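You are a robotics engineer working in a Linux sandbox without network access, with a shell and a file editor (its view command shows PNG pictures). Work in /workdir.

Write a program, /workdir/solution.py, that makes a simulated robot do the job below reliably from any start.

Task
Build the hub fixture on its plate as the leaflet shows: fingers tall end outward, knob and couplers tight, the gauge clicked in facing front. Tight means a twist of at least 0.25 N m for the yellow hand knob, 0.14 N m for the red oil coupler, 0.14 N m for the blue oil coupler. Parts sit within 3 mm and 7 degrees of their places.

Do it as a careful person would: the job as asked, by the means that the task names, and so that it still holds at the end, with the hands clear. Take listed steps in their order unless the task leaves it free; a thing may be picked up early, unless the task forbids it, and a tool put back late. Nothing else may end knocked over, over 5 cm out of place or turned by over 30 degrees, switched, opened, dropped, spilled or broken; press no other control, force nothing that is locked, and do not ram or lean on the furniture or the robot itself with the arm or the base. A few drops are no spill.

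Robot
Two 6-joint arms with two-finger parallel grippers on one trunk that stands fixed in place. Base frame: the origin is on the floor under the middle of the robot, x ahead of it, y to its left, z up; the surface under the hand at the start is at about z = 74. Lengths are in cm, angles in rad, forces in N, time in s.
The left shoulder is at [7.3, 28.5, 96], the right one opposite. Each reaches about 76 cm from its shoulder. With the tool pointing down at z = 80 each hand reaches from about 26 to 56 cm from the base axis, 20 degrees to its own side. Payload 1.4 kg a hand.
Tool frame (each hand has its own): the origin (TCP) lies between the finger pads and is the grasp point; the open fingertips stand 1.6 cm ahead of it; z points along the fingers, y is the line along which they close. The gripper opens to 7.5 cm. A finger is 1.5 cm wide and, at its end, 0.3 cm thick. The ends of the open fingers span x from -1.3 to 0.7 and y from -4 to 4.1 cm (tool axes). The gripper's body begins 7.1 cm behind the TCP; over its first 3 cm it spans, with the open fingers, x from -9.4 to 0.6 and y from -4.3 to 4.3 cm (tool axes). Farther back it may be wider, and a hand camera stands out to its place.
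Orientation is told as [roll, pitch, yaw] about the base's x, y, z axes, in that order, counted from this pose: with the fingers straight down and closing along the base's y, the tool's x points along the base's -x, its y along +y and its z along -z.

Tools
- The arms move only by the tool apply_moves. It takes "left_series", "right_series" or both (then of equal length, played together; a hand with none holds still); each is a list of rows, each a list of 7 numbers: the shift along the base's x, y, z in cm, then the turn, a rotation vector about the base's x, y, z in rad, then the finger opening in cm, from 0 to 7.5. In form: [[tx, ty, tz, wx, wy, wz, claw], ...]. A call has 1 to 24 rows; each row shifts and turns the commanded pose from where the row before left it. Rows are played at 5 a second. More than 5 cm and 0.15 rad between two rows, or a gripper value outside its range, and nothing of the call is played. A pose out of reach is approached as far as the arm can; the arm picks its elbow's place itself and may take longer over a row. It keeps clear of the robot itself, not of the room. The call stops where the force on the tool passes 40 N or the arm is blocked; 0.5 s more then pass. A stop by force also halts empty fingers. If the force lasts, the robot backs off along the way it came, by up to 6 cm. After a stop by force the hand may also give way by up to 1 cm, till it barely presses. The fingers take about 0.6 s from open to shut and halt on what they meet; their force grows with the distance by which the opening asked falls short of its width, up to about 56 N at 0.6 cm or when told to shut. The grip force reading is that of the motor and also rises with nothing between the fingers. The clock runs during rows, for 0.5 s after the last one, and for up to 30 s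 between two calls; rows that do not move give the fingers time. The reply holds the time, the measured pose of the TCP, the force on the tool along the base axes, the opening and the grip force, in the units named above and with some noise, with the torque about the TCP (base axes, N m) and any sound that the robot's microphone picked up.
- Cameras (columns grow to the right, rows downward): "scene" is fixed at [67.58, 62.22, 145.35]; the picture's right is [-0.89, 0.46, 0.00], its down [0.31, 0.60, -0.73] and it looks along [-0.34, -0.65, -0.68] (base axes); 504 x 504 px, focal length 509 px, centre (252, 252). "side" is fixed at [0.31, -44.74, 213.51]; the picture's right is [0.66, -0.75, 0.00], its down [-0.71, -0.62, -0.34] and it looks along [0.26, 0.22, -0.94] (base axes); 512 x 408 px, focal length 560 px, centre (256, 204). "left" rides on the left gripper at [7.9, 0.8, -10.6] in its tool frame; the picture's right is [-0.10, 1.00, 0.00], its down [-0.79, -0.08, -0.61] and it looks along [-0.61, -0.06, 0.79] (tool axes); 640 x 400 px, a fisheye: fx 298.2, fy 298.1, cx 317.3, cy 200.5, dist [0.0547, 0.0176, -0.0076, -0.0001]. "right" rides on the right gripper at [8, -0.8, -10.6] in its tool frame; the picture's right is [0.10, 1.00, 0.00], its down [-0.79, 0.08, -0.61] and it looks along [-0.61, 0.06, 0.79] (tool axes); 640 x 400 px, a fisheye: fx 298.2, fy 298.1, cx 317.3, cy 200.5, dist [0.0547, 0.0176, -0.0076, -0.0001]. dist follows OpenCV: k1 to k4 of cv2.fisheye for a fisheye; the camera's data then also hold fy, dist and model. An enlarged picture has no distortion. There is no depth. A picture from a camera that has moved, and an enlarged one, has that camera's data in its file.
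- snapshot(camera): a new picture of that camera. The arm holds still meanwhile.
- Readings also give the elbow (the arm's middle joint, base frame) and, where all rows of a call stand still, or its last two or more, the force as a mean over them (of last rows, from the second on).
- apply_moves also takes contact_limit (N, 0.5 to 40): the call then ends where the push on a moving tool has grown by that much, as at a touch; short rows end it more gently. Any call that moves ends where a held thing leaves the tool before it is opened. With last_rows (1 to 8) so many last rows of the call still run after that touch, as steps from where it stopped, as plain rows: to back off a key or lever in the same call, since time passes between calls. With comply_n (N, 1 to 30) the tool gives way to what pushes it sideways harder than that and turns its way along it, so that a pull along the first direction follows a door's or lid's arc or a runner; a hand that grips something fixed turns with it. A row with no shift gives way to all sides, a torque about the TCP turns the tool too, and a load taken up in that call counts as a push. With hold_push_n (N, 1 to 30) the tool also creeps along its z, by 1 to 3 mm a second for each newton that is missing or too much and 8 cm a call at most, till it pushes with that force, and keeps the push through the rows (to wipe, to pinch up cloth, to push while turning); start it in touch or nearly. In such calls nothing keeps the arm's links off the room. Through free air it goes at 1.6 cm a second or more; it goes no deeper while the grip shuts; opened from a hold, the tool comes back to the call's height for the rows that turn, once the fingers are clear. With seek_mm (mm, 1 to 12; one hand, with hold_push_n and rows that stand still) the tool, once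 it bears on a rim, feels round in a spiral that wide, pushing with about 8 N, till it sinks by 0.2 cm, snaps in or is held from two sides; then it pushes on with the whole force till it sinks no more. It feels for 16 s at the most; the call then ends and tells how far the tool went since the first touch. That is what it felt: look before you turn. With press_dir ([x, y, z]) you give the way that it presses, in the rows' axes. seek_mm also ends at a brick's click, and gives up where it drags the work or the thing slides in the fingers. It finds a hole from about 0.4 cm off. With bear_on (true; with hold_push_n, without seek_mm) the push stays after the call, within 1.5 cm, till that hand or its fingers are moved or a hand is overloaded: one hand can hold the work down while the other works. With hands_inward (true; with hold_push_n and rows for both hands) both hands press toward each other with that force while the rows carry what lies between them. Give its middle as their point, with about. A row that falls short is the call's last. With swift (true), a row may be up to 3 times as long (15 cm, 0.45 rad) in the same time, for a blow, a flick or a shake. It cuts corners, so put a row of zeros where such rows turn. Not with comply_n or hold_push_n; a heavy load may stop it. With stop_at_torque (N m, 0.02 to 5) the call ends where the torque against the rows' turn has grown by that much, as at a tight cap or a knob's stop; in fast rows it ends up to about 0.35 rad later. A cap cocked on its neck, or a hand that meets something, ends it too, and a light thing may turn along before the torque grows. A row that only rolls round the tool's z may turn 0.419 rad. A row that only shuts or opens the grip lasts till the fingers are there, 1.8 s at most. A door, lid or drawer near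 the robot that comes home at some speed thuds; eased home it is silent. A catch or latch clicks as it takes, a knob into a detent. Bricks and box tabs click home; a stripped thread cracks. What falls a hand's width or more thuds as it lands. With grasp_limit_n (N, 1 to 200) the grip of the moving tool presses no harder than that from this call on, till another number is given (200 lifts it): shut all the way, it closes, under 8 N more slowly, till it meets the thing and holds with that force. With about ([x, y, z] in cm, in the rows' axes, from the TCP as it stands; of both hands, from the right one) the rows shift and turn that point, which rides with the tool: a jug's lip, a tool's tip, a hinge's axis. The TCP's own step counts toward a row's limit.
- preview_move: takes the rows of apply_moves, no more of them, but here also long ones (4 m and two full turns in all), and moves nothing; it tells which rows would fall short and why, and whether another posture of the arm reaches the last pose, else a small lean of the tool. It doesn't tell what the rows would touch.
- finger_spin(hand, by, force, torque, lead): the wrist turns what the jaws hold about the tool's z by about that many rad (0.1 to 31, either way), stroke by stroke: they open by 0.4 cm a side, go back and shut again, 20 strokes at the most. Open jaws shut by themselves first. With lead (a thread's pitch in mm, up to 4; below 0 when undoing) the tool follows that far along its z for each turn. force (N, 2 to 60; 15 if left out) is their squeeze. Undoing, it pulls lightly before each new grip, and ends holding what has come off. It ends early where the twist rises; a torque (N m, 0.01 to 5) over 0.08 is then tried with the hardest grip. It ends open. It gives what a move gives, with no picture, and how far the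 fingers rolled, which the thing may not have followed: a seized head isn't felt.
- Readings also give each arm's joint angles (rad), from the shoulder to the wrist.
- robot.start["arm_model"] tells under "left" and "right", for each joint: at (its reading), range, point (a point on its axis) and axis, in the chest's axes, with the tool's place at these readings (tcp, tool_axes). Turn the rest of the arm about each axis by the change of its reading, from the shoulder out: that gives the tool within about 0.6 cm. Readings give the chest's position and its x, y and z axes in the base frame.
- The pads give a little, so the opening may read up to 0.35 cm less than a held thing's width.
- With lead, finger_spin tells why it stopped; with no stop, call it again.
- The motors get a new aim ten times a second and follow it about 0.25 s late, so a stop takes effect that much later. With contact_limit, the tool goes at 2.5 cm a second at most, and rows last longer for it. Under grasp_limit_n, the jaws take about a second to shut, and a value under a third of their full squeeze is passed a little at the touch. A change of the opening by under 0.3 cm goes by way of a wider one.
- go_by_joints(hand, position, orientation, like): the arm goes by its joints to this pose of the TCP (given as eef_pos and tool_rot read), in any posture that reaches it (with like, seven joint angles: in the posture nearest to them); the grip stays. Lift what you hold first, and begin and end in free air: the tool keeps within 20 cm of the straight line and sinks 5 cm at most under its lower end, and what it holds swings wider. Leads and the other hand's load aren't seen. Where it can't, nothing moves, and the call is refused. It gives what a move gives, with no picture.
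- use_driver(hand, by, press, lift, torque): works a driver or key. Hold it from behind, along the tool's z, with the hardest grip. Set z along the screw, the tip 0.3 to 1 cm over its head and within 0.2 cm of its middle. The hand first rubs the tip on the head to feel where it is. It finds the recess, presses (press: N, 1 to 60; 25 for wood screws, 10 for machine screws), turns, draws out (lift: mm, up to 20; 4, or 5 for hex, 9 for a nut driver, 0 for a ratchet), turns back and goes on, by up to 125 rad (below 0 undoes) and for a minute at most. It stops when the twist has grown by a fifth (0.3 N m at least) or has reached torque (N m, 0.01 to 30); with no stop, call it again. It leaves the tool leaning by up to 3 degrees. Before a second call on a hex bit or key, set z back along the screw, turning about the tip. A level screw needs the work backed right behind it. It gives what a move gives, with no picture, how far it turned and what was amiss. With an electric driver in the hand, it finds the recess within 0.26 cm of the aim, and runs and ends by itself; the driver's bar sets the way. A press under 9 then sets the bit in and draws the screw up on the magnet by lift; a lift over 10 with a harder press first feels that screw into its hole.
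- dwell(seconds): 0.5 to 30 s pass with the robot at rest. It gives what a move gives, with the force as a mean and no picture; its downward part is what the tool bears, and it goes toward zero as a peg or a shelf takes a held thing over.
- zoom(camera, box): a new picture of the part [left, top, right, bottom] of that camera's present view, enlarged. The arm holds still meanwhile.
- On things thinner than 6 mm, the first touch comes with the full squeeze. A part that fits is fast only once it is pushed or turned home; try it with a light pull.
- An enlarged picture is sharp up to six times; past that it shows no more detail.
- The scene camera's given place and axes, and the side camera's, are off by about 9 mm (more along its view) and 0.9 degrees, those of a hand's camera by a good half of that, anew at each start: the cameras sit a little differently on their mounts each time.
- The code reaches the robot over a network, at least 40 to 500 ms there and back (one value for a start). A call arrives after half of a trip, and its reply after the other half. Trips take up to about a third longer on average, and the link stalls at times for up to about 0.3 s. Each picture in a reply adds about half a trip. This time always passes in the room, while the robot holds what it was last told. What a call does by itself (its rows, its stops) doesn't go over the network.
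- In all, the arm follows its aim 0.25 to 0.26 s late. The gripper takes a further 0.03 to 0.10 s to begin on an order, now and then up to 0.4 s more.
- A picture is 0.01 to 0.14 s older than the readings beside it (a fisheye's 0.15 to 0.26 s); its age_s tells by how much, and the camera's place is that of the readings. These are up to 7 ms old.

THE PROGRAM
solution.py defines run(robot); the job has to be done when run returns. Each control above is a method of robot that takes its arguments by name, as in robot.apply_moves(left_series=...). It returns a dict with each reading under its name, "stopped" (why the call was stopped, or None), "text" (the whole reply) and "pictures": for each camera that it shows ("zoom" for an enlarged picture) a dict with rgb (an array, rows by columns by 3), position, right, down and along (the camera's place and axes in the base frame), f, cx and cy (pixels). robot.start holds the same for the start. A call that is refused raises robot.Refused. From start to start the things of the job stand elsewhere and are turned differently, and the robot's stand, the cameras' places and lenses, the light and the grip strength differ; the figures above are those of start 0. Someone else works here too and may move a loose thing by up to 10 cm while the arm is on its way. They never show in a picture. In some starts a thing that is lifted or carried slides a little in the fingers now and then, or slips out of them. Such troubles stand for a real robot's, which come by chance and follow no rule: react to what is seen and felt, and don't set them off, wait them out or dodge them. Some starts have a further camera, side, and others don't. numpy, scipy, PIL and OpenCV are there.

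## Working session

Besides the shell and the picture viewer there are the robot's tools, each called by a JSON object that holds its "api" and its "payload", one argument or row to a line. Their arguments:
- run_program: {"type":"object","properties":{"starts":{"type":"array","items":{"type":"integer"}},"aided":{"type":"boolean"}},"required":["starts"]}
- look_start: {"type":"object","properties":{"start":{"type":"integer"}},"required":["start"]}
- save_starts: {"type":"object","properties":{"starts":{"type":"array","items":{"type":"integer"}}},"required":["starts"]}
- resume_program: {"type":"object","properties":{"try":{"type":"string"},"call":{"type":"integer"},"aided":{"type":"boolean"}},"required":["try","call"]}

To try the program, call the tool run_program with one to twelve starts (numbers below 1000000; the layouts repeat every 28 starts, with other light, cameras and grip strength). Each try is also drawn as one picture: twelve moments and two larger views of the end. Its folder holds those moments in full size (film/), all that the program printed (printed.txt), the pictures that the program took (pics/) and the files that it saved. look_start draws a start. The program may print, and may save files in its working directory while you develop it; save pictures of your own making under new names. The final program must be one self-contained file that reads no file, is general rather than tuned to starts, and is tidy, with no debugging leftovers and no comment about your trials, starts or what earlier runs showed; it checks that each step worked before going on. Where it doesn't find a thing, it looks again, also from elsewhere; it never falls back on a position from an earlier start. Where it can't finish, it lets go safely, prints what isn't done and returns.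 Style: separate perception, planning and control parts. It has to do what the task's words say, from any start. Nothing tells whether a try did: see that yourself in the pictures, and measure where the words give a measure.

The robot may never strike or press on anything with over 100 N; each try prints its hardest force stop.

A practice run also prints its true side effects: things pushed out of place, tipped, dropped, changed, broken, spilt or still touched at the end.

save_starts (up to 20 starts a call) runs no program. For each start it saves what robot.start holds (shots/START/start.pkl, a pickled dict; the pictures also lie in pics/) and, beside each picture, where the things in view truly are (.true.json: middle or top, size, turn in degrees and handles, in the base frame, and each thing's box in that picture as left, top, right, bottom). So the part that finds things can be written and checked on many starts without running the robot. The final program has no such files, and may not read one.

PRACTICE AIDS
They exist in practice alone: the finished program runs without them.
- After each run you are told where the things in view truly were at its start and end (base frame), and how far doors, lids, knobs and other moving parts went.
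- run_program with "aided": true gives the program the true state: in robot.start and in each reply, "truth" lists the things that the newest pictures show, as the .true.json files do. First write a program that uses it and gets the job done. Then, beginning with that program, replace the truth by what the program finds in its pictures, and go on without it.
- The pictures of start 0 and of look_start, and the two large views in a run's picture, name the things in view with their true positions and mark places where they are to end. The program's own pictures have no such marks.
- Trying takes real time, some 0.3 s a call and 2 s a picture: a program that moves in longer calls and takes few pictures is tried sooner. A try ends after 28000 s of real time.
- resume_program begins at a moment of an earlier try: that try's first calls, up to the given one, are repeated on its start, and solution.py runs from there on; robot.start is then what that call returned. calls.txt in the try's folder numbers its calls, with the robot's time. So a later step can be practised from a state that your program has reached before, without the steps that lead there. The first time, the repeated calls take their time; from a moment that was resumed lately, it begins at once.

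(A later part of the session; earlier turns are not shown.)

```bash
cd /workdir; grep -v "base\|checkpoint" runs/036_start9/log.txt | cut -c1-170 | sed -n 151,215p; ls runs/036_start9/n | sed -n 30,110p | tr '\n' ' '; cat dev/show.py; cat dev/lib.py
```

```text
[325] == plan finger 2.63 right 2.98 tilt 32.00 0.00 direct [ 55.437 -48.026  73.996] 0.14
[327] refind finger 0.8578102 [ 0.24   0.389 -0.013 -0.001 -0.     0.017]
[329]   at grasp [ 0.229  0.04  -0.032] [-0.351  0.244  0.135]
[330]   at grasp [-0.326 -0.229 -0.104] [-0.104 -0.763  0.254]
[331]   at grasp [ 0.109 -0.051  0.176] [0.093 0.181 0.013]
[332] gripped finger 1.18 25.80
[334] held 0.71 92 [ 0.022 -0.001 -0.057] [ 0.001 -1.602  0.354] 1.18
[337] held 0.88 43 [ 0.001 -0.003 -0.008] [ 0.022 -0.045  0.054] 1.18
[338]   dab 1.00 [0. 0.] [ 0.059  0.055 -0.256] [-0.203 -0.151 -0.061] [1.6, 0.4, 0.7]
[339]   stir 1.00 [0. 0.] [ 0.081  0.156 -0.409] [-0.053 -0.877  0.116] [5.5, 0.8, -1.8]
[340]   dab 1.00 [-0.  0.] [ 0.083 -0.035 -0.175] [-0.423 -0.379  0.189] [0.4, 0.0, 0.1]
[341]   stir 1.00 [-0.  0.] [ 0.027  0.161 -0.115] [-0.281 -0.441  0.048] [2.1, 0.5, -0.8]
[342]   dab 1.00 [ 0.006 -0.07 ] [ 0.045 -0.015 -0.227] [-0.178 -0.423  0.23 ] [1.1, -0.3, 0.8]
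[343]   stir 1.00 [ 0.006 -0.07 ] [-0.096  0.117 -0.006] [-0.124 -0.538  0.316] [1.1, 1.5, -1.7]
[344]   dab 1.00 [0.06  0.079] [-0.097  0.059 -0.256] [-0.18  -0.427  0.112] [-3.1, -2.6, 1.9]
[345]   stir 1.00 [0.06  0.079] [ 0.032  0.287 -0.005] [-0.141 -0.443 -0.033] [0.9, 0.3, -1.4]
[349] held 0.82 51 [-0.001  0.009 -0.006] [0.039 0.047 0.085] 1.18
[350]   dab 1.00 [-0.119 -0.021] [ 0.068  0.04  -0.155] [-0.262 -0.581  0.171] [0.9, 0.2, 0.8]
[351]   stir 1.00 [-0.119 -0.021] [ 0.2    0.138 -0.474] [-0.866 -1.464  0.071] [1.4, 1.7, -0.9]
[352] after [ 0.312  0.068  0.162 -0.012 -0.016  0.002] [-3.8, -0.9, 0.0]
[356] seated finger 0.00 0 [0. 0. 0. 0. 0. 0.]
[358] seated finger 0.91 95 [ 0.006 -0.018  0.073  0.007  0.017 -0.005]
[358] == plan finger 6.25 right 2.98 tilt 15.95 0.00 relay [ 55.678 -32.501  73.988] 0.07
[360] refind finger 0.9092905 [-0.044  0.158 -0.003 -0.001 -0.001 -0.004]
[362]   at grasp [-0.146  0.077  0.062] [ 0.109 -0.047  0.125]
[363] gripped finger 1.15 25.90
[365] held 0.79 90 [ 0.004  0.01  -0.032] [ 0.275  1.21  -0.178] 1.15
[368] held 0.75 89 [ 0.028  0.044 -0.01 ] [-0.153  0.376 -0.105] 1.15
[369] set down [-0.035 -0.033  0.109] [-0.3, -0.3, 3.8]
[372] == plan finger 5.61 right 4.90 tilt 32.00 2.35 direct [ 46.031 -52.321  74.   ] 0.00
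[374] refind finger 0.91290325 [0.034 0.133 0.005 0.002 0.    0.039]
[376]   at grasp [-0.14   0.012 -0.024] [-0.039 -0.02   0.485]
[377] gripped finger 2.04 27.40
[378] !! the finger is not between the pads
[379] == plan finger 5.62 right 4.90 tilt 32.00 2.35 direct [ 46.13  -52.416  74.005] 0.12
[381] refind finger 0.87696075 [ 0.704  0.284  0.012 -0.002 -0.001  0.184]
[381] == plan finger 5.71 right 4.90 tilt 32.00 2.35 direct [ 46.053 -53.171  74.017] 0.07
[383] refind finger 0.9350902 [-0.08   0.057  0.012  0.    -0.002  0.003]
[385]   at grasp [-0.067  0.067  0.101] [0.161 0.009 0.012]
[386] gripped finger 1.85 15.10
[387] !! the finger is not between the pads
[388] == plan finger 5.71 right 4.90 tilt 32.00 2.35 direct [ 46.131 -53.111  74.029] 0.18
[390] refind finger 0.59771883 [ 0.542  0.89  -0.024  0.    -0.     0.007]
[390] == plan finger 5.71 right 4.90 tilt 32.00 2.35 direct [ 46.824 -53.89   74.007] 0.19
[392] refind finger 0.6705756 [-0.071  0.09  -0.007  0.    -0.     0.098]
[394]   at grasp [ 0.183 -0.092  0.056] [0.23  0.294 0.404]
[395] gripped finger 0.00 29.20
[396] !! the finger is not between the pads
[397] == plan finger 5.75 right 4.90 tilt 32.00 2.35 direct [ 46.931 -53.847  74.   ] 0.19
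[399] refind finger 0.6585579 [-0.224 -0.     0.004 -0.     0.    -0.035]
[401]   at grasp [-0.153 -0.136 -0.015] [ 0.113 -0.068 -0.027]
[402] gripped finger 0.00 27.20
[403] !! the finger is not between the pads
[404] == plan finger 5.73 right 4.90 tilt 32.00 2.35 direct [ 46.974 -53.627  74.004] 0.17
[406] refind finger 0.7087856 [-0.021  0.045  0.002  0.     0.     0.056]
[408]   at grasp [ 0.007 -0.022 -0.117] [-0.2   -0.318 -0.024]
[409] gripped finger 0.01 44.80
[410] !! the finger is not between the pads
[411] == plan finger 5.76 right 4.90 tilt 32.00 2.35 direct [ 47.022 -53.617  74.006] 0.16
[413] refind finger 0.67377603 [-0.024  0.102 -0.01   0.    -0.     0.022]
[415]   at grasp [ 0.097 -0.112  0.024] [0.018 0.102 0.034]
[416] gripped finger 0.00 44.50
[417] !! the finger is not between the pads
[418] == plan finger 5.77 right 4.90 tilt 32.00 2.35 direct [ 47.127 -53.61   73.996] 0.17
[420] refind finger 0.75427794 [-0.051  0.002  0.004  0.    -0.003  0.049]
029_scan.jpg 030_scan.jpg 031_scan.jpg 032_scan.jpg 033_scan.jpg 034_scan.jpg 035_scan.jpg 036_scan.jpg 037_scan.jpg 038_scan.jpg 039_scan.jpg 040_scan.jpg 041_refind.jpg 042_held.jpg 043_held.jpg 044_base.jpg 045_base.jpg 046_seated.jpg 047_refind.jpg 048_held.jpg 049_held.jpg 050_base.jpg 051_base.jpg 052_seated.jpg 053_refind.jpg 054_refind.jpg 055_held.jpg 056_held.jpg 057_refind.jpg 058_held.jpg 059_held.jpg 060_base.jpg 061_held.jpg 062_base.jpg 063_held.jpg 064_base.jpg 065_held.jpg 066_held.jpg 067_refind.jpg 068_held.jpg 069_held.jpg 070_base.jpg 071_held.jpg 072_base.jpg 073_held.jpg 074_base.jpg 075_held.jpg 076_held.jpg 077_refind.jpg 078_refind.jpg 079_held.jpg 080_held.jpg 081_base.jpg 082_base.jpg 083_seated.jpg 084_refind.jpg 085_held.jpg 086_held.jpg 087_base.jpg 088_base.jpg 089_seated.jpg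 090_refind.jpg 091_held.jpg 092_held.jpg 093_base.jpg 094_held.jpg 095_base.jpg 096_base.jpg 097_seated.jpg 098_base.jpg 099_seated.jpg 100_refind.jpg 101_held.jpg 102_held.jpg 103_refind.jpg 104_refind.jpg 105_refind.jpg 106_refind.jpg 107_refind.jpg 108_refind.jpg 109_refind.jpg # show.py run first last [cols size]: tile the annotated pictures of a run
import sys,glob,cv2,numpy as np
run=glob.glob('/workdir/runs/'+sys.argv[1]+'*')[0];sel=sys.argv[2];cols=int(sys.argv[3]) if len(sys.argv)>3 else 4;size=int(sys.argv[4]) if len(sys.argv)>4 else 400
fs=sorted(glob.glob(run+'/n/*.jpg'))
if sel[0].isalpha(): fs=[f for f in fs if sel in f.split('/')[-1]]
elif ':' in sel: a,b=sel.split(':');fs=fs[int(a or 0):int(b) if b else None]
else: fs=[fs[int(i)] for i in sel.split(',')]
ims=[cv2.imread(f) for f in fs];ims=[cv2.resize(a,None,fx=size/max(a.shape[:2]),fy=size/max(a.shape[:2]),interpolation=cv2.INTER_AREA) for a in ims]
h=max(a.shape[0] for a in ims);w=max(a.shape[1] for a in ims);ims=[cv2.copyMakeBorder(a,0,h-a.shape[0],0,w-a.shape[1],0) for a in ims]
while len(ims)%cols: ims.append(np.zeros_like(ims[0]))
cv2.imwrite('/workdir/w/a.png',np.vstack([np.hstack(ims[k:k+cols]) for k in range(0,len(ims),cols)]))
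import glob,os,sys,pickle,json,time
exec(''.join(open(f).read() for f in sorted(glob.glob('/workdir/src/*.py'))+['/workdir/dev/hooks.py']))
def load_pic(path):
    p=json.load(open(path+'.json'));p['rgb']=cv2.imread(path+'.png')[...,::-1];return p
def overlay(view,items,scale=1,others=(),img=None):
    im=cv2.resize(view.rgb[...,::-1],None,fx=scale,fy=scale,interpolation=cv2.INTER_CUBIC) if img is None else img
    for k,(shape,frame) in enumerate(items):
        _,px,_,_=seen_edges(view,shape,inverse(view.frame)@frame,others)
        for p in (px+0.5)*scale-0.5: cv2.circle(im,(int(round(p[0]*16)),int(round(p[1]*16))),12,[(0,255,0),(0,0,255),(255,0,255),(0,255,255)][k%4],-1,cv2.LINE_AA,4)
    return im
def tile(ims,out,cols=3,size=None):
    if size: ims=[cv2.resize(a,None,fx=size/max(a.shape[:2]),fy=size/max(a.shape[:2]),interpolation=cv2.INTER_AREA) for a in ims]
    h=max(a.shape[0] for a in ims);w=max(a.shape[1] for a in ims)
    ims=[cv2.copyMakeBorder(a,0,h-a.shape[0],0,w-a.shape[1],0) for a in ims]
    while len(ims)%cols: ims.append(np.zeros_like(ims[0]))
    cv2.imwrite(out,np.vstack([np.hstack(ims[k:k+cols]) for k in range(0,len(ims),cols)]))
def label(im,t): cv2.putText(im,str(t),(4,16),0,0.5,(0,255,255),1);return im
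def load_log(path):
    d=pickle.load(open(path,'rb'));Ls={}
    for k,x in d['links'].items(): L=Linkage.__new__(Linkage);L.__dict__.update(x);Ls[k]=L
    V=[]
    for t,x in d['views']:
        x.pop('tone',None);v=View.__new__(View);v.__dict__.update(x);v.linkage=Ls[v.side];v.locate();v.tag=t;v.forget();V.append(v)
    d['V']=V;d['L']=Ls;return d
def last_state(run):
    return restore(max(glob.glob(f'/workdir/runs/{run}/state_*.pkl'),key=lambda p:int(p.split('_')[-1][:-4])))
def pic_view(run,num,w,side=None):
    f=glob.glob(f'/workdir/runs/{run}/pics/{num:03d}_*.png')[0][:-4];p=load_pic(f);v=View(p)
    arms=[a for a in w.arms if side in (None,a.side)]
    if f.split('_')[-1] in ('left','right'): arms=[a for a in w.arms if a.side==f.split('_')[-1]]
    a=max(arms,key=lambda a:-np.abs(a.linkage.told_pose(a.linkage.told_joints(v.given@inverse(a.linkage.told_mount)))@a.linkage.told_mount-v.given).max()+0.01*joint_margin(a.linkage.told_joints(v.given@inverse(a.linkage.told_mount))))
    v.linkage=a.linkage;v.joints=a.linkage.told_joints(v.given@inverse(a.linkage.told_mount));v.table_hues=table_hues(v,a.table_hues);v.locate();return v
```

```bash
cd /workdir; cat src/d_edges.py
```

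```text
# =============================================================================
# Perception: pictures and the fitting of shapes to their edges
# =============================================================================

class View:
    """One picture with its lens and the camera's pose in the room."""

    def __init__(self, picture, frame=None):
        self.rgb = np.ascontiguousarray(picture["rgb"])
        self.height, self.width = self.rgb.shape[:2]
        self.focal = np.array([picture["f"], picture.get("fy", picture["f"])])
        self.centre = np.array([picture["cx"], picture["cy"]]) - 0.5
        self.distortion = picture.get("dist")
        self.given = pose(picture["position"], Rotation.from_matrix(np.column_stack(
            [picture["right"], picture["down"], picture["along"]])).as_matrix())
        self.frame = self.given if frame is None else frame
        self.linkage, self.joints, self.gap, self.screens, self.table_hues = None, None, OPEN, [], None
        self.forget()

    def forget(self):
        """Drop what can be worked out from the picture again."""
        self._tone, self._hues, self._grains = None, None, {}

    @property
    def tone(self):
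        if self._tone is None:
            self._tone = cv2.GaussianBlur(np.log(self.rgb.astype(np.float32) + 24), (0, 0), 0.8)
        return self._tone

    @property
    def hues(self):
        """Green over red, blue over green, and brightness, each as a logarithm."""
        if self._hues is None:
            red, green, blue = cv2.split(cv2.GaussianBlur(np.log(self.rgb.astype(np.float32) + 4), (0, 0), 0.8))
            self._hues = np.stack([green - red, blue - green, green])
        return self._hues

    def paint(self, colour):
        """How surely each pixel has this colour, judged against the light that the teal table shows."""
        green, blue, bright = self.hues + (np.float32((0.42, 0.04, 0)) - self.table_hues)[:, None, None]
        margins = {
            "table": lambda: [(0.14 - np.abs(green - 0.42)) / 0.06, (0.1 - np.abs(blue - 0.04)) / 0.04],
            "steel": lambda: [(0.29 - green) / 0.14, (green + 0.04) / 0.04, (blue + 0.02) / 0.04, (bright + 1.2) / 0.3],
            "mauve": lambda: [(0.28 - green) / 0.12, (green + 0.4) / 0.1, (blue - 0.065) / 0.03],
            "pink": lambda: [(-0.02 - green) / 0.04, (green + 0.3) / 0.1, (blue - 0.07) / 0.03],
            "black": lambda: [(0.3 - green) / 0.1, (green + 0.3) / 0.1, (0.1 - blue) / 0.04, (-0.7 - bright) / 0.3],
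            "yellow": lambda: [(-0.3 - blue) / 0.15, (green + 0.7) / 0.1],
            "red": lambda: [(-0.4 - green) / 0.2, (blue + 0.3) / 0.1],
            "blue": lambda: [(green - 0.6) / 0.2, (blue - 0.25) / 0.1]}[colour]()
        return np.clip(0.5 + functools.reduce(np.minimum, margins), 0, 1)

    def cover(self, things, margin):
        """A mask of the hand and of these shapes in their frames, grown by so many pixels."""
        mask, to_camera = np.zeros((self.height, self.width), np.uint8), inverse(self.frame)
        for shape, frame in self.screens + [(shape, to_camera @ frame) for shape, frame in things]:
            for solid in shape.solids:
                points = carry(frame, solid.outline)
                points = points[points[:, 2] > 0.15 * np.linalg.norm(points, axis=1)]
                if len(points) > 2:
                    cv2.fillConvexPoly(mask, cv2.convexHull(self.pixels(points).round().astype(np.int32)), 1)
        return cv2.dilate(mask, cv2.getStructuringElement(cv2.MORPH_ELLIPSE, (2 * margin + 1,) * 2)) > 0

    def scale_at(self, point):
        """Pixels per centimetre."""
        return self.focal[0] / np.linalg.norm(point - self.frame[:3, 3])

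    def locate(self):
        """Take a hand camera's pose, and the hand's place in its picture, from the arm's calibration."""
        self.frame = self.linkage.camera(self.joints)
        self.screens = [(hand_shape(round(self.gap, 1)), inverse(self.linkage.mount))]

    def _bend(self, angle):
        k, square = self.distortion, angle * angle
        return angle * (1 + square * (k[0] + square * (k[1] + square * (k[2] + square * k[3]))))

    def pixels(self, points):
        """Where points given in the camera's own frame appear."""
        flat = points[..., :2]
        if self.distortion is None:
            return flat / np.maximum(points[..., 2:], 1e-3) * self.focal + self.centre
        radius = np.maximum(np.linalg.norm(flat, axis=-1, keepdims=True), 1e-9)
        angle = np.minimum(np.arctan2(radius, points[..., 2:]), 1.4)
        return flat / radius * self._bend(angle) * self.focal + self.centre

    def project(self, points):
        return self.pixels(carry(inverse(self.frame), points))

    def rays(self, pixels):
        flat = (np.asarray(pixels, float) - self.centre) / self.focal
        if self.distortion is None:
            local = unit(np.concatenate([flat, np.ones_like(flat[..., :1])], axis=-1))
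        else:
            radius = np.maximum(np.linalg.norm(flat, axis=-1, keepdims=True), 1e-9)
            angles = np.linspace(0, 1.4, 300)
            angle = np.interp(radius, self._bend(angles), angles)
            local = np.concatenate([flat / radius * np.sin(angle), np.cos(angle)], axis=-1)
        return local @ self.frame[:3, :3].T

    def on_level(self, pixels, z):
        """The points at height z that the pixels show."""
        rays, eye = self.rays(pixels), self.frame[:3, 3]
        return eye + rays * (z - eye[2]) / np.minimum(rays[..., 2:], -0.02)

    def inside(self, pixels, border=3):
        within = ((pixels >= border) & (pixels < np.array([self.width, self.height]) - border)).all(axis=-1)
        if self.distortion is not None:
            within &= np.linalg.norm((pixels - self.centre) / self.focal, axis=-1) < 1.15
        return within

    def screened(self, points, others=(), margin=0.12):
        """Which points (camera frame) lie behind the hand or behind the other things."""
        hidden = np.zeros(len(points), bool)
        to_camera = inverse(self.frame)
        for shape, frame in self.screens + [(shape, to_camera @ frame) for shape, frame in others]:
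            back = inverse(frame)
            hidden |= shape.hides(back[:3, 3], carry(back, points), margin)
        return hidden

    @staticmethod
    def sample(image, pixels):
        pixels = pixels.astype(np.float32)
        return cv2.remap(image, pixels[..., 0], pixels[..., 1], cv2.INTER_LINEAR,
                         borderMode=cv2.BORDER_REPLICATE)

    def grain(self, shrink):
        """Strength and doubled direction of the edges in the picture made smaller by this factor."""
        if shrink not in self._grains:
            small = cv2.resize(self.tone, None, fx=1 / shrink, fy=1 / shrink, interpolation=cv2.INTER_AREA)
            small = cv2.GaussianBlur(small, (0, 0), 0.7)
            x, y = (cv2.Sobel(small, cv2.CV_32F, *order, scale=0.125) for order in ((1, 0), (0, 1)))
            self._grains[shrink] = cv2.merge([sum(cv2.split(x * x - y * y)), sum(cv2.split(2 * x * y))])
        return self._grains[shrink]

    def crossings(self, pixels, normals, reach, keep=4):
        """Offsets and strengths of the clearest edges that cross each normal."""
        steps = np.arange(-reach - 2, reach + 3.0)
        sideways = normals[:, ::-1] * (1, -1)
        line = pixels[:, None] + steps[None, :, None] * normals[:, None]
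        profile = sum(self.sample(self.tone, line + side * sideways[:, None]) for side in (-2, -1, 0, 1, 2)) / 5
        change = np.linalg.norm(profile[:, 2:] - profile[:, :-2], axis=2)
        before, middle, after = change[:, :-2], change[:, 1:-1], change[:, 2:]
        peak = (middle >= before) & (middle > after) & (middle > 0.035)
        offsets = steps[2:-2] + 0.5 * (before - after) / np.minimum(before + after - 2 * middle, -1e-6)
        strengths = np.where(peak, middle, 0)
        best = np.argsort(-strengths, axis=1)[:, :keep]
        return np.take_along_axis(offsets, best, 1), np.take_along_axis(strengths, best, 1)


def seen_edges(view, shape, local, others=()):
    """The visible edge points of a shape that has the pose local in the camera's frame."""
    points, tangents, seen = shape.edges(inverse(local)[:3, 3])
    placed = carry(local, points)
    pixels = view.pixels(placed)
    along = view.pixels(carry(local, points + 0.01 * tangents)) - pixels
    seen &= view.inside(pixels) & (placed[:, 2] > 1)
    seen[seen] = ~view.screened(placed[seen], others)
    return points[seen], pixels[seen], unit(along[seen])[:, ::-1] * (1, -1), seen


def edge_slopes(view, local, points, normals):
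    """Pixels of the points, and how they move along the normals with a twist of the shape."""
    pixels = view.pixels(carry(local, points))
    placed = carry(local, points)
    slide = np.stack([((view.pixels(placed + 0.01 * axis) - pixels) * normals).sum(axis=1) / 0.01
                      for axis in local[:3, :3].T], axis=1)
    return pixels, np.hstack([slide, np.cross(points, slide)])


class Fit:
    """A fitted pose in the room, the share of edges that bear it out, and its information matrix."""

    def __init__(self, frame, support=0.0, count=0, information=None):
        self.frame, self.support, self.count, self.information = frame, support, count, information


def fit_shape(view, shape, guess, spread, reaches=(8, 4, 3), others=(), prior=None):
    """Move a shape onto the picture's edges; spread tells how far each twist axis may stray from the prior."""
    local = inverse(view.frame) @ guess
    anchor = inverse(view.frame) @ (guess if prior is None else prior)
    stiffness = np.diag(np.asarray(spread, float) ** -2) if np.ndim(spread) == 1 else spread
    for reach in reaches:
        points, origin, normals, _ = seen_edges(view, shape, local, others)
        if len(points) < 8:
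            return Fit(guess)
        offsets, strengths = view.crossings(origin, normals, reach)
        clarity = strengths / (strengths + 0.12)
        for width in (0.6 * reach, 0.45 * reach, 0.3 * reach, 0.3 * reach):
            width = max(width, 0.7)
            pixels, slopes = edge_slopes(view, local, points, normals)
            misses = offsets - ((pixels - origin) * normals).sum(axis=1)[:, None]
            votes = clarity * np.exp(-0.5 * (misses / width) ** 2)
            best = votes.argmax(axis=1)[:, None]
            miss, vote = np.take_along_axis(misses, best, 1)[:, 0], np.take_along_axis(votes, best, 1)[:, 0]
            weights = vote / (2.0 * width) ** 2
            information = slopes.T @ (slopes * weights[:, None])
            pull = slopes.T @ (weights * miss) - stiffness @ twist_of(inverse(anchor) @ local)
            local = local @ twist(np.linalg.solve(information + stiffness, pull))
    return Fit(view.frame @ local, float(np.mean((np.abs(miss) < 1.2) & (vote > 0))), len(points), information)


def filling(view, paint, corners, shifts=np.zeros((1, 2))):
    """For each shift in pixels, the mean paint inside the corners' outline, and that just around it."""
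    hull = cv2.convexHull(view.project(corners).astype(np.float32))[:, 0]
    hull = np.vstack([hull, hull[:1]])
    lengths = np.r_[0, np.cumsum(np.linalg.norm(np.diff(hull, axis=0), axis=1))]
    rim = np.stack([np.interp(np.linspace(0, lengths[-1], 24, endpoint=False), lengths, axis) for axis in hull.T], 1)
    middle = rim.mean(axis=0)
    inner = np.vstack([middle + share * (rim[::step] - middle) for share, step in ((0.8, 1), (0.5, 2), (0.2, 6))])
    outer = rim + unit(rim - middle) * max(2.5, 0.2 * view.scale_at(corners[0]))
    return np.array([view.sample(paint, points + shifts[:, None]).mean(axis=1) for points in (inner, outer)])


def slide_shape(view, shape, guess, radius, others=(), level=True, paint=None, coloured=None):
    """Shift a shape, level or across the line of sight, by up to radius to where it suits the picture best."""
    points, pixels, normals, _ = seen_edges(view, shape, inverse(view.frame) @ guess, others)
    if len(points) < 8:
        return guess, 0.0
    keep = np.linspace(0, len(points) - 1, min(len(points), 130)).astype(int)
    middle = carry(guess, points.mean(axis=0))
    reach = radius * view.scale_at(middle)
    shrink = int(max(1, round(reach / 14)))
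    steps = np.arange(-round(reach / shrink), round(reach / shrink) + 1)
    shifts = np.stack(np.meshgrid(steps, steps), axis=-1).reshape(-1, 2)
    shifts = shifts[np.linalg.norm(shifts, axis=1) <= steps[-1] + 0.5]
    grain = view.sample(view.grain(shrink), (pixels[keep] + 0.5) / shrink - 0.5 + shifts[:, None])
    x, y = normals[keep].T.astype(np.float32)
    across = np.sqrt(np.maximum(grain[..., 0] * (x * x - y * y) + grain[..., 1] * (2 * x * y), 0))
    scores = (across / (across + 0.04)).mean(axis=1)
    if paint is not None:
        scores = scores + (0.6, -0.6) @ filling(view, paint, coloured, shrink * shifts)
    target = view.project(middle) + shrink * shifts[scores.argmax()]
    eye = view.frame[:3, 3]
    moved = view.on_level(target, middle[2]) if level else eye + np.linalg.norm(middle - eye) * view.rays(target)
    return shifted(guess, moved - middle), float(scores.max())
```

```bash
cd /workdir; python dev/show.py 036_start9 53,54,57,67,77,78,100,101,102,103,104,105,106,107,108,109 4 400; ls runs/036_start9/pics | wc -l; ls runs/036_start9/pics | sed -n '60,100p' | tr '\n' ' '
```

```text
296
061_left.png 062_zoom.json 062_zoom.png 064_left.json 064_left.png 065_zoom.json 065_zoom.png 068_left.json 068_left.png 069_zoom.json 069_zoom.png 071_left.json 071_left.png 076_right.json 076_right.png 077_zoom.json 077_zoom.png 078_zoom.json 078_zoom.png 079_zoom.json 079_zoom.png 080_zoom.json 080_zoom.png 081_zoom.json 081_zoom.png 084_right.json 084_right.png 085_zoom.json 085_zoom.png 086_zoom.json 086_zoom.png 087_zoom.json 087_zoom.png 088_zoom.json 088_zoom.png 089_zoom.json 089_zoom.png 090_zoom.json 090_zoom.png 092_zoom.json 092_zoom.png 
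```

View /workdir/w/a.png

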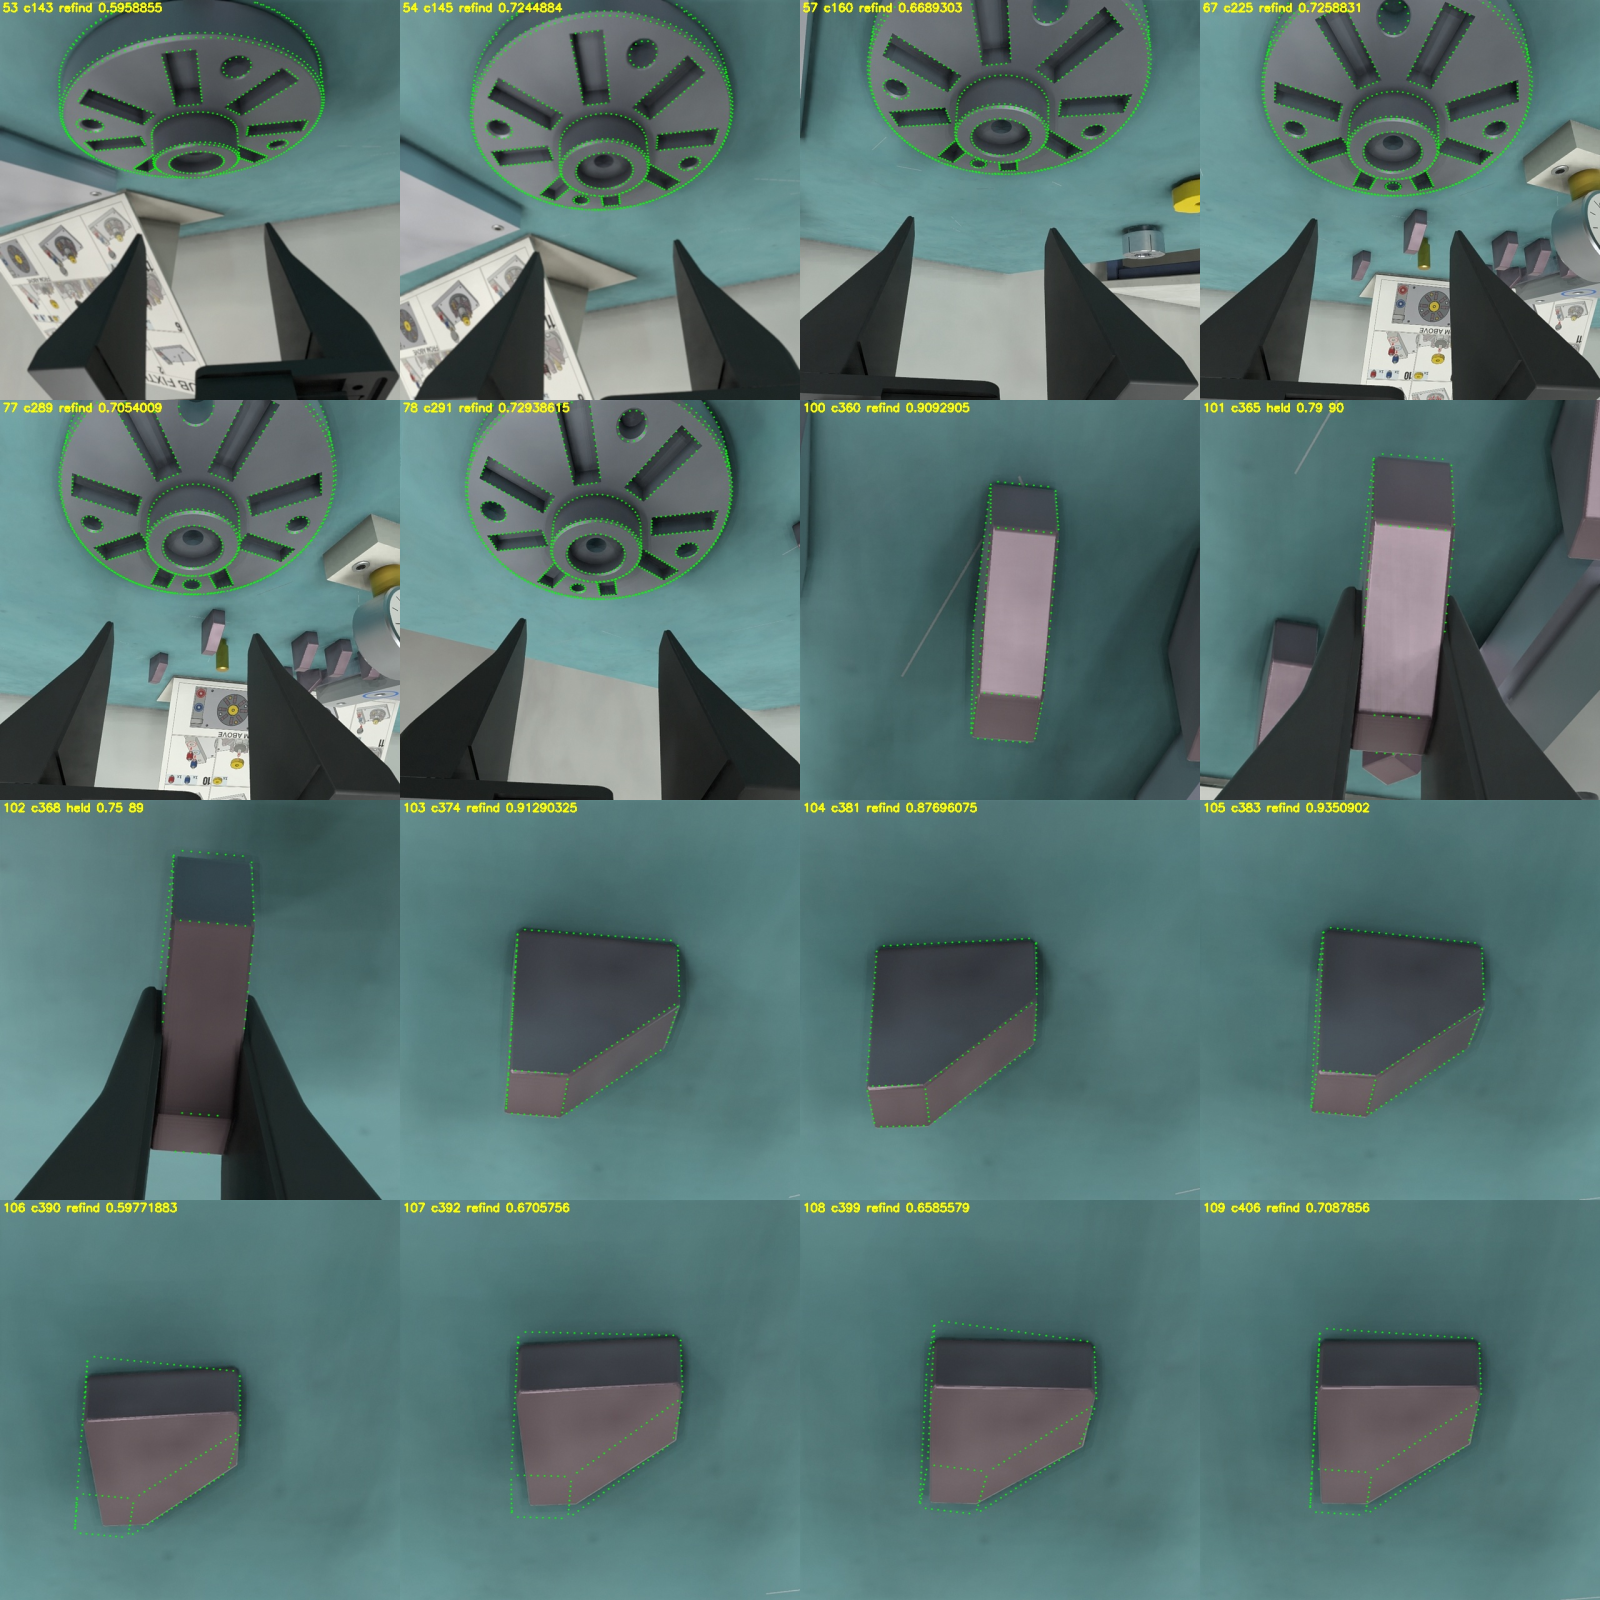

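```bash
cd /workdir; for r in 036_start0 036_start9; do stat -c '%y %n' runs/$r/n/000* runs/$r/log.txt; grep checkpoint runs/$r/log.txt | sed -n '1p;$p'; ls runs/$r; done 2>&1 | grep -v state_ ; tail -3 runs/036_start0/calls.txt; ls dev; ls shots | wc -l; nproc; free -g
```

```text
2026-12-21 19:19:04.348892182 +0000 runs/036_start0/n/000_mount.jpg
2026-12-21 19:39:20.774584263 +0000 runs/036_start0/log.txt
[78] checkpoint  cpu 27.17
[642] checkpoint  cpu 105.79
calls.txt
film
film.png
log.txt
n
pics
printed.txt
solution.py
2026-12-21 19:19:04.576438269 +0000 runs/036_start9/n/000_mount.jpg
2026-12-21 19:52:30.060302475 +0000 runs/036_start9/log.txt
[104] checkpoint  cpu 25.47
[641] checkpoint  cpu 671.19
calls.txt
film
film.png
log.txt
n
pics
printed.txt
solution.py
662 1374.1 s zoom
663 1378.3 s apply_moves
664 1379.3 s apply_moves
base.py
e1.py
e10.py
e11.py
e2.py
e3.py
e4.py
e5.py
e6.py
e7.py
e8.py
e9.py
ed.py
hooks.py
lib.py
mk.sh
multi.py
show.py
sum.py
28
2
               total        used        free      shared  buff/cache   available
Mem:               3           0           3           0           0           3
Swap:              0           0           0
```

```bash
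cd /workdir; cat dev/multi.py; cat dev/sum.py; cat dev/ed.py; ls w | head -50; ls shots/9 shots/9/pics; python - <<'E'
import json
d=json.load(open('/workdir/shots/9/pics/000_scene.true.json'))
print(type(d)); 
for t in (d if isinstance(d,list) else d.get('things',d))[:40]: print({k:v for k,v in t.items() if k!='box'})
E
```

```text
# offline multi-view fit of shape parameters
exec(open('/workdir/dev/lib.py').read())
_counts=[None,None]
_orig=Shape.count
def _count(self,length):
    if _counts[1] is not None: return next(_counts[1])
    c=_orig(self,length)
    if _counts[0] is not None: _counts[0].append(c)
    return c
Shape.count=_count
def refine(factory,par,free,obs,reach=3,rounds=3,sig=0.3,verbose=True):
    """obs: list of dict(view,frame,spread,others,prior)"""
    par=dict(par)
    for it in range(rounds):
        _counts[:]=[[],None];sh=factory(par);cs=_counts[0];var=[]
        for k in free:
            _counts[:]=[None,iter(cs)];var.append(factory({**par,k:par[k]+0.01}))
        _counts[:]=[None,None]
        H=np.eye(len(free))/sig**2;g=np.zeros(len(free));sup=[]
        for o in obs:
            v=o['view'];f=fit_shape(v,sh,o['frame'],o['spread'],(reach,3),o.get('others',()),o.get('prior'));o['frame']=f.frame;o['fit']=f;sup.append(f.support)
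            if f.count<10: continue
            loc=inverse(v.frame)@f.frame;pts,px,nr,seen=seen_edges(v,sh,loc,o.get('others',()))
            off,st=v.crossings(px,nr,reach);w=max(0.8,0.4*reach);vote=st/(st+0.12)*np.exp(-0.5*(off/w)**2);b=vote.argmax(1)[:,None]
            miss=np.take_along_axis(off,b,1)[:,0];wt=np.take_along_axis(vote,b,1)[:,0]/(2*w)**2
            _,J=edge_slopes(v,loc,pts,nr);eye=inverse(loc)[:3,3]
            K=np.stack([((v.pixels(carry(loc,s.edges(eye)[0][seen]))-px)*nr).sum(1)/0.01 for s in var],1)
            A=J.T@(J*wt[:,None])+np.diag(np.asarray(o['spread'],float)**-2);B=J.T@(K*wt[:,None])
            H+=K.T@(K*wt[:,None])-B.T@np.linalg.solve(A,B);g+=K.T@(wt*miss)-B.T@np.linalg.solve(A,J.T@(wt*miss)-np.diag(np.asarray(o['spread'],float)**-2)@twist_of(inverse(o['prior'])@o['frame']))
        d=np.linalg.solve(H,g)
        for k,x in zip(free,d): par[k]+=np.clip(x,-.06,.06)
    sd=np.sqrt(np.diag(np.linalg.inv(H)))
    if verbose: print('support',np.round(np.mean(sup),3),' '.join(f'{k}={par[k]:.3f}({s:.3f})' for k,s in zip(free,sd)))
    return par
def crude_hand(gap):
    s=Shape(1);h=gap/2
    for m in (1,-1):
        a=[(x,m*y,1.7) for x in(-0.7,0.7) for y in (h-0.2,h+0.5)];b=[(x,m*y,-0.5) for x in(-1.4,0.8) for y in (h-0.2,h+1)];c=[(x,m*y,-7) for x in(-6,1) for y in (h-0.2,h+3.6)]
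        s.solids+=[Solid(a+b),Solid(b+c)]
    s.solids.append(Solid([(x,y,z) for x in (-9.4,1.2) for y in (-h-3.6,h+3.6) for z in (-6.2,-20)]));return s
R0=np.diag([-1.,1,-1])
def read_pose(l,k): return pose(l[k+'_eef_pos'],Rotation.from_euler('xyz',l[k+'_tool_rot']).as_matrix()@R0)
def mk_view(k,l,pic):
    v=View(pic);v.tool=read_pose(l,k);v.side=k;v.l=l;v.screens=[(crude_hand(l[k+'_finger_gap']),inverse(v.given)@v.tool)];return v
def plate(p):
    s=Shape(0.5)
    s.box(-p['hx'],p['hx'],p['y0'],p['y1'],-p['th'],0).box(-p['mx'],p['mx'],p['py']-p['mw'],p['py']+p['mw'],0,p['mh'])
    for m in (1,-1):
        s.ring(p['dr'],0,m*p['dx'],-m*p['dy'])
        for y in (p['s0'],p['s1']): s.ring(p['sr'],p['sz'],m*p['sx'],y).ring(p['si'],p['sz'],m*p['sx'],y)
    for x in (-p['px'],0):
        for r in ('ro','ri','pr'): s.ring(p[r],p['mh'],x,p['py'])
    s.ring(p['gr'],p['mh'],p['px'],p['py'])
    s.barrel(p['tr'],0,p['tz']).ring(p['tt'],p['tz'])
    return s
PL=dict(hx=8.5,y0=-17.3,y1=9.0,th=1.5,mx=8.2,py=-14.75,mw=2.0,mh=2.4,dr=0.72,dx=2.143,dy=5.174,s0=-10.15,s1=7.95,sr=0.45,si=0.2,sz=0.1,sx=7.42,px=5.95,ro=1.8,ri=1.55,pr=0.6,gr=0.6,tr=0.5,tz=9.4,tt=0.45)
def score(v,sh,fr,reach=2):
    pts,px,nr,_=seen_edges(v,sh,inverse(v.frame)@fr)
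    if len(pts)<20: return 0
    off,st=v.crossings(px,nr,reach,1);return (st/(st+0.12)).sum()
PL=dict(hx=8.5,y0=-17,y1=9.0,th=1.6,mx=8.0,py=-14.5,mw=2.0,mh=2.5,dr=0.62,dx=2.105,dy=5.081,s0=-10.,s1=7.8,sr=0.42,si=0.19,sz=0.14,sx=7.3,px=5.8,ro=1.8,ri=1.5,pr=0.52,gr=0.5,tr=0.49,tz=9.45,tt=0.39)
def blobs(mask,amin=12):
    n,lab,st,c=cv2.connectedComponentsWithStats(mask.astype(np.uint8));return [c[i] for i in range(1,n) if st[i,4]>=amin]
def find_plate(v,sh):
    r,g,b=np.moveaxis(v.rgb.astype(float)+8,2,0);best=Fit(None)
    for a in blobs((r>1.7*g)&(r>1.6*b)):
        for c in blobs((b>1.7*r)&(b>1.25*g)):
            A,C=v.on_level(np.array([a,c]),78.1);d=C-A
            if not 4.3<np.linalg.norm(d)<7.5: continue
            yaw=math.atan2(d[1],d[0])
            if abs(yaw)>0.8: continue
            f=fit_shape(v,sh,upright(*C,yaw)@pose((0,14.5,-2.5)),[2,2,2,.08,.08,.1],(24,16,8,4,3))
            if f.support*f.count>best.support*best.count: best=f
    return best
# sum.py prefix: short digest of the logs of the runs with that prefix
import sys,glob,re,os
for run in sorted(glob.glob('/workdir/runs/'+sys.argv[1]+'*')):
    if not os.path.exists(run+'/log.txt'): continue
    L=open(run+'/log.txt').read().split('\n');out=[];cur=''
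    for l in L:
        c=l.split(']')[0][1:];r=l[len(c)+3:]
        if r.startswith('== plan'):
            m=re.match(r'== plan (\D+) ([\d.]+) (\w)\w+ .* tilt ([\d.]+) .*(direct|relay)',r);cur=f" |{c} {m[1][:3]}{m[3].upper()}{float(m[4]):.0f}{'>' if m[5]=='relay' else ''}:";out.append(cur)
        elif r.startswith('  dab'): out.append('d')
        elif r.startswith('  stir'): out.append('s')
        elif r.startswith('catch'): out.append('c')
        elif r.startswith('tighten'): out.append('T')
        elif r.startswith('seated'): out.append('v')
        elif r.startswith('!!'): out.append(f' <<{c} {r[3:60]}>>')
        elif r.startswith('  heard'): out.append(f' ({r[9:40]})')
        elif r.startswith('missing') and '[]' not in r: out.append(f' <<{c} {r}>>')
    print(os.path.basename(run),''.join(out));print('   ',open(run+'/printed.txt').read().strip().split('\n')[-1][:150],L[-2].split(']')[0]+']')
def sub(f,a,b,n=1):
    import glob
    f=glob.glob('/workdir/src/'+f+'_*.py')[0] if len(f)==1 else f
    s=open(f).read();assert s.count(a)>=1,(f,a);assert n==0 or s.count(a)==1,('many',f,a);open(f,'w').write(s.replace(a,b))
def cut(f,a,b,new):
    import glob
    f=glob.glob('/workdir/src/'+f+'_*.py')[0] if len(f)==1 else f
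    s=open(f).read();assert s.count(a)==1,(f,a,s.count(a));i=s.index(a);j=s.index(b,i+len(a)) if b else len(s);open(f,'w').write(s[:i]+new+s[j:])
a.png
b.png
ba0.py
cal.pkl
fing.py
geo.py
kin.py
lay.png
m_scene0.png
m_scene1.png
m_scene2.png
mont.py
plan.py
plate.json
plates.pkl
plot.py
prof
stat.py
stat2.py
t.py
t1.py
t2.py
tile.py
shots/9:
pics
start.pkl

shots/9/pics:
000_left.json
000_left.png
000_left.true.json
000_right.json
000_right.png
000_right.true.json
000_scene.json
000_scene.png
000_scene.true.json
000_side.json
000_side.png
000_side.true.json
<class 'dict'>
{'name': 'steel dowel', 'centre': [47.7, -6.3, 75.4], 'size': [1.2, 1.2, 2.8], 'yaw': -54.0, 'tilt': 0, 'foot_top_z': [74.0, 76.8]}
{'name': 'brass stop pin', 'centre': [37.0, -22.0, 75.8], 'size': [1.4, 1.4, 3.7], 'yaw': 107.0, 'tilt': 0, 'foot_top_z': [74.0, 77.6]}
{'name': 'steel dowel', 'centre': [48.4, -23.6, 75.4], 'size': [1.2, 1.2, 2.8], 'yaw': 32.0, 'tilt': 0, 'foot_top_z': [74.0, 76.8]}
{'name': 'brass stop pin', 'centre': [59.3, -45.5, 75.8], 'size': [1.4, 1.4, 3.7], 'yaw': 142.0, 'tilt': 0, 'foot_top_z': [74.0, 77.6]}
{'name': 'grey fixture body', 'centre': [62.5, 8.1, 75.6], 'size': [13.6, 13.6, 3.2], 'yaw': -72.0, 'tilt': 0, 'foot_top_z': [74.0, 77.2]}
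{'name': 'rest finger', 'centre': [54.7, -29.2, 75.7], 'size': [3.1, 1.2, 3.4], 'yaw': 13.0, 'tilt': 0, 'foot_top_z': [74.0, 77.4]}
{'name': 'rest finger', 'centre': [64.3, -29.5, 75.7], 'size': [3.1, 1.2, 3.4], 'yaw': -35.0, 'tilt': 0, 'foot_top_z': [74.0, 77.4]}
{'name': 'rest finger', 'centre': [55.5, -33.2, 75.7], 'size': [3.1, 1.2, 3.4], 'yaw': 13.0, 'tilt': 0, 'foot_top_z': [74.0, 77.4]}
{'name': 'rest finger', 'centre': [54.9, -48.7, 75.7], 'size': [3.1, 1.2, 3.4], 'yaw': 3.0, 'tilt': 0, 'foot_top_z': [74.0, 77.4]}
{'name': 'rest finger', 'centre': [55.3, -37.8, 75.7], 'size': [3.1, 1.2, 3.4], 'yaw': 9.0, 'tilt': 0, 'foot_top_z': [74.0, 77.4]}
{'name': 'rest finger', 'centre': [65.3, -33.1, 75.7], 'size': [3.1, 1.2, 3.4], 'yaw': 5.0, 'tilt': 0, 'foot_top_z': [74.0, 77.4]}
{'name': 'rest finger', 'centre': [49.1, -34.1, 75.7], 'size': [3.1, 1.2, 3.4], 'yaw': -31.0, 'tilt': 0, 'foot_top_z': [74.0, 77.4]}
{'name': 'rest finger', 'centre': [67.3, -50.8, 75.7], 'size': [3.1, 1.2, 3.4], 'yaw': -12.0, 'tilt': 0, 'foot_top_z': [74.0, 77.4]}
{'name': 'red spring', 'centre': [41.7, -24.4, 75.1], 'size': [1.7, 1.7, 2.2], 'yaw': 69.0, 'tilt': 0, 'foot_top_z': [74.0, 76.2]}
{'name': 'slotted collet', 'centre': [60.2, 35.3, 75.7], 'size': [4.6, 4.6, 3.4], 'yaw': -137.0, 'tilt': 0, 'foot_top_z': [74.0, 77.4]}
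{'name': 'black spreader cone', 'centre': [43.2, 11.4, 75.2], 'size': [3.8, 3.8, 2.4], 'yaw': -162.0, 'tilt': 0, 'foot_top_z': [74.0, 76.4]}
```

```bash
cd /workdir; cat w/plan.py; python - <<'E'
import pickle,numpy as np
d=pickle.load(open('/workdir/w/plates.pkl','rb'))
np.set_printoptions(precision=1,suppress=True)
for k,v in (d.items() if isinstance(d,dict) else enumerate(d)):
    v=np.array(v)
    print(k, v[:3,3] if v.ndim==2 else v, round(np.degrees(np.arctan2(v[1,0],v[0,0])),1) if v.ndim==2 else '')
E
```

```text
exec(open('dev/lib.py').read())
K={'dowel':DOWEL,'pin':PIN,'body':BODY,'finger':FINGER,'spring':SPRING,'collet':COLLET,'cone':CONE}
pl=pickle.load(open('w/plates.pkl','rb'))
class A:
    def __init__(s,side): s.side=side;s.linkage=Linkage(side,np.eye(4))
arms=[A('right'),A('left')]
for s in map(int,sys.argv[1].split(',')):
    tr={}
    for f in glob.glob(f'shots/{s}/pics/*.true.json'):
        for t in json.load(open(f))['things']: tr[(t['name'],tuple(t['centre']))]=t
    sc=Scene();sc.set_plate(upright(pl[s][0],pl[s][1],76));sc.fixed['leaflet']=Thing(LEAFLET,sc.plate@pose((18,0,-2)))
    for t in tr.values():
        k=[K[n] for n in K if n in t['name']][0];sc.parts.append(Thing(k.shape,upright(*t['centre'][:2],74,t['yaw']*DEG),k))
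    for k in (RED_COUPLER,BLUE_COUPLER,GAUGE): sc.parts.append(Thing(k.shape,sc.fixed['rack'].frame@pose((0,RACK_SEATS[k.name],2)),k))
    t0=time.time();out=[]
    for k,seats in SEATS.items():
        for seat in seats:
            ps=[p for p in sc.parts if p.kind is k and not p.fitted]
            if not ps: continue
            p=ps[0];src=Site(sc,p,p.frame,5.5,True,0.3);tg=Site(sc,p,sc.plate@seat,10.5-seat[2,3] if np.abs(seat[:2,3]).max()<.1 else 4,False)
            c,a,b=plan_carry(arms,src,tg);d=lambda h:f'{h.arm.side[0]}{round(math.acos(min(1,-h.grip.tool[2,2]))/DEG)}'+('X' if h.grip.cost>2 else 'h' if h.grip.cost else '')
            if c<5: out.append(f'{k.name[:3]}:{d(a)}/{c:.1f}')
            else:
                c2,a2,b2,site=plan_relay(arms,src,tg)
                out.append(f'{k.name[:3]}:'+(f'{d(a)}/{c:.1f}' if c<c2+1 else f'R{c2:.1f}' if a2 else 'NONE'))
            p.move(sc.plate@seat);p.fitted=True
    print(s,np.round(pl[s][:2]),' '.join(out),f'{time.time()-t0:.0f}s')
0 [ 43.7 -13.1   0.7] 
2 [47.1 -6.3 -0. ] 
4 [53.2  3.3  0.4] 
5 [53.5  2.7 -0.1] 
7 [46.3 -2.4 -1. ] 
8 [ 53.2 -10.7  -0.4] 
9 [58.3 -9.4  0.7] 
11 [ 53.7 -15.7  -0.6] 
13 [57.2  8.5 -0.4] 
14 [48.9 -4.7 -0.6] 
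15 [ 54.2 -16.4  -0.8] 
17 [ 42.6 -15.4  -0.2] 
18 [47.9 -3.   0.4] 
19 [57.7 -1.7 -0.4] 
20 [ 53.  -16.9  -0.2] 
22 [ 43.  -20.7   0.2] 
24 [51.4 -4.5  0.2] 
25 [53.  -6.6  0.2] 
26 [ 53.7 -20.6  -0.1] 
27 [52.9 -5.7 -0. ] 
```

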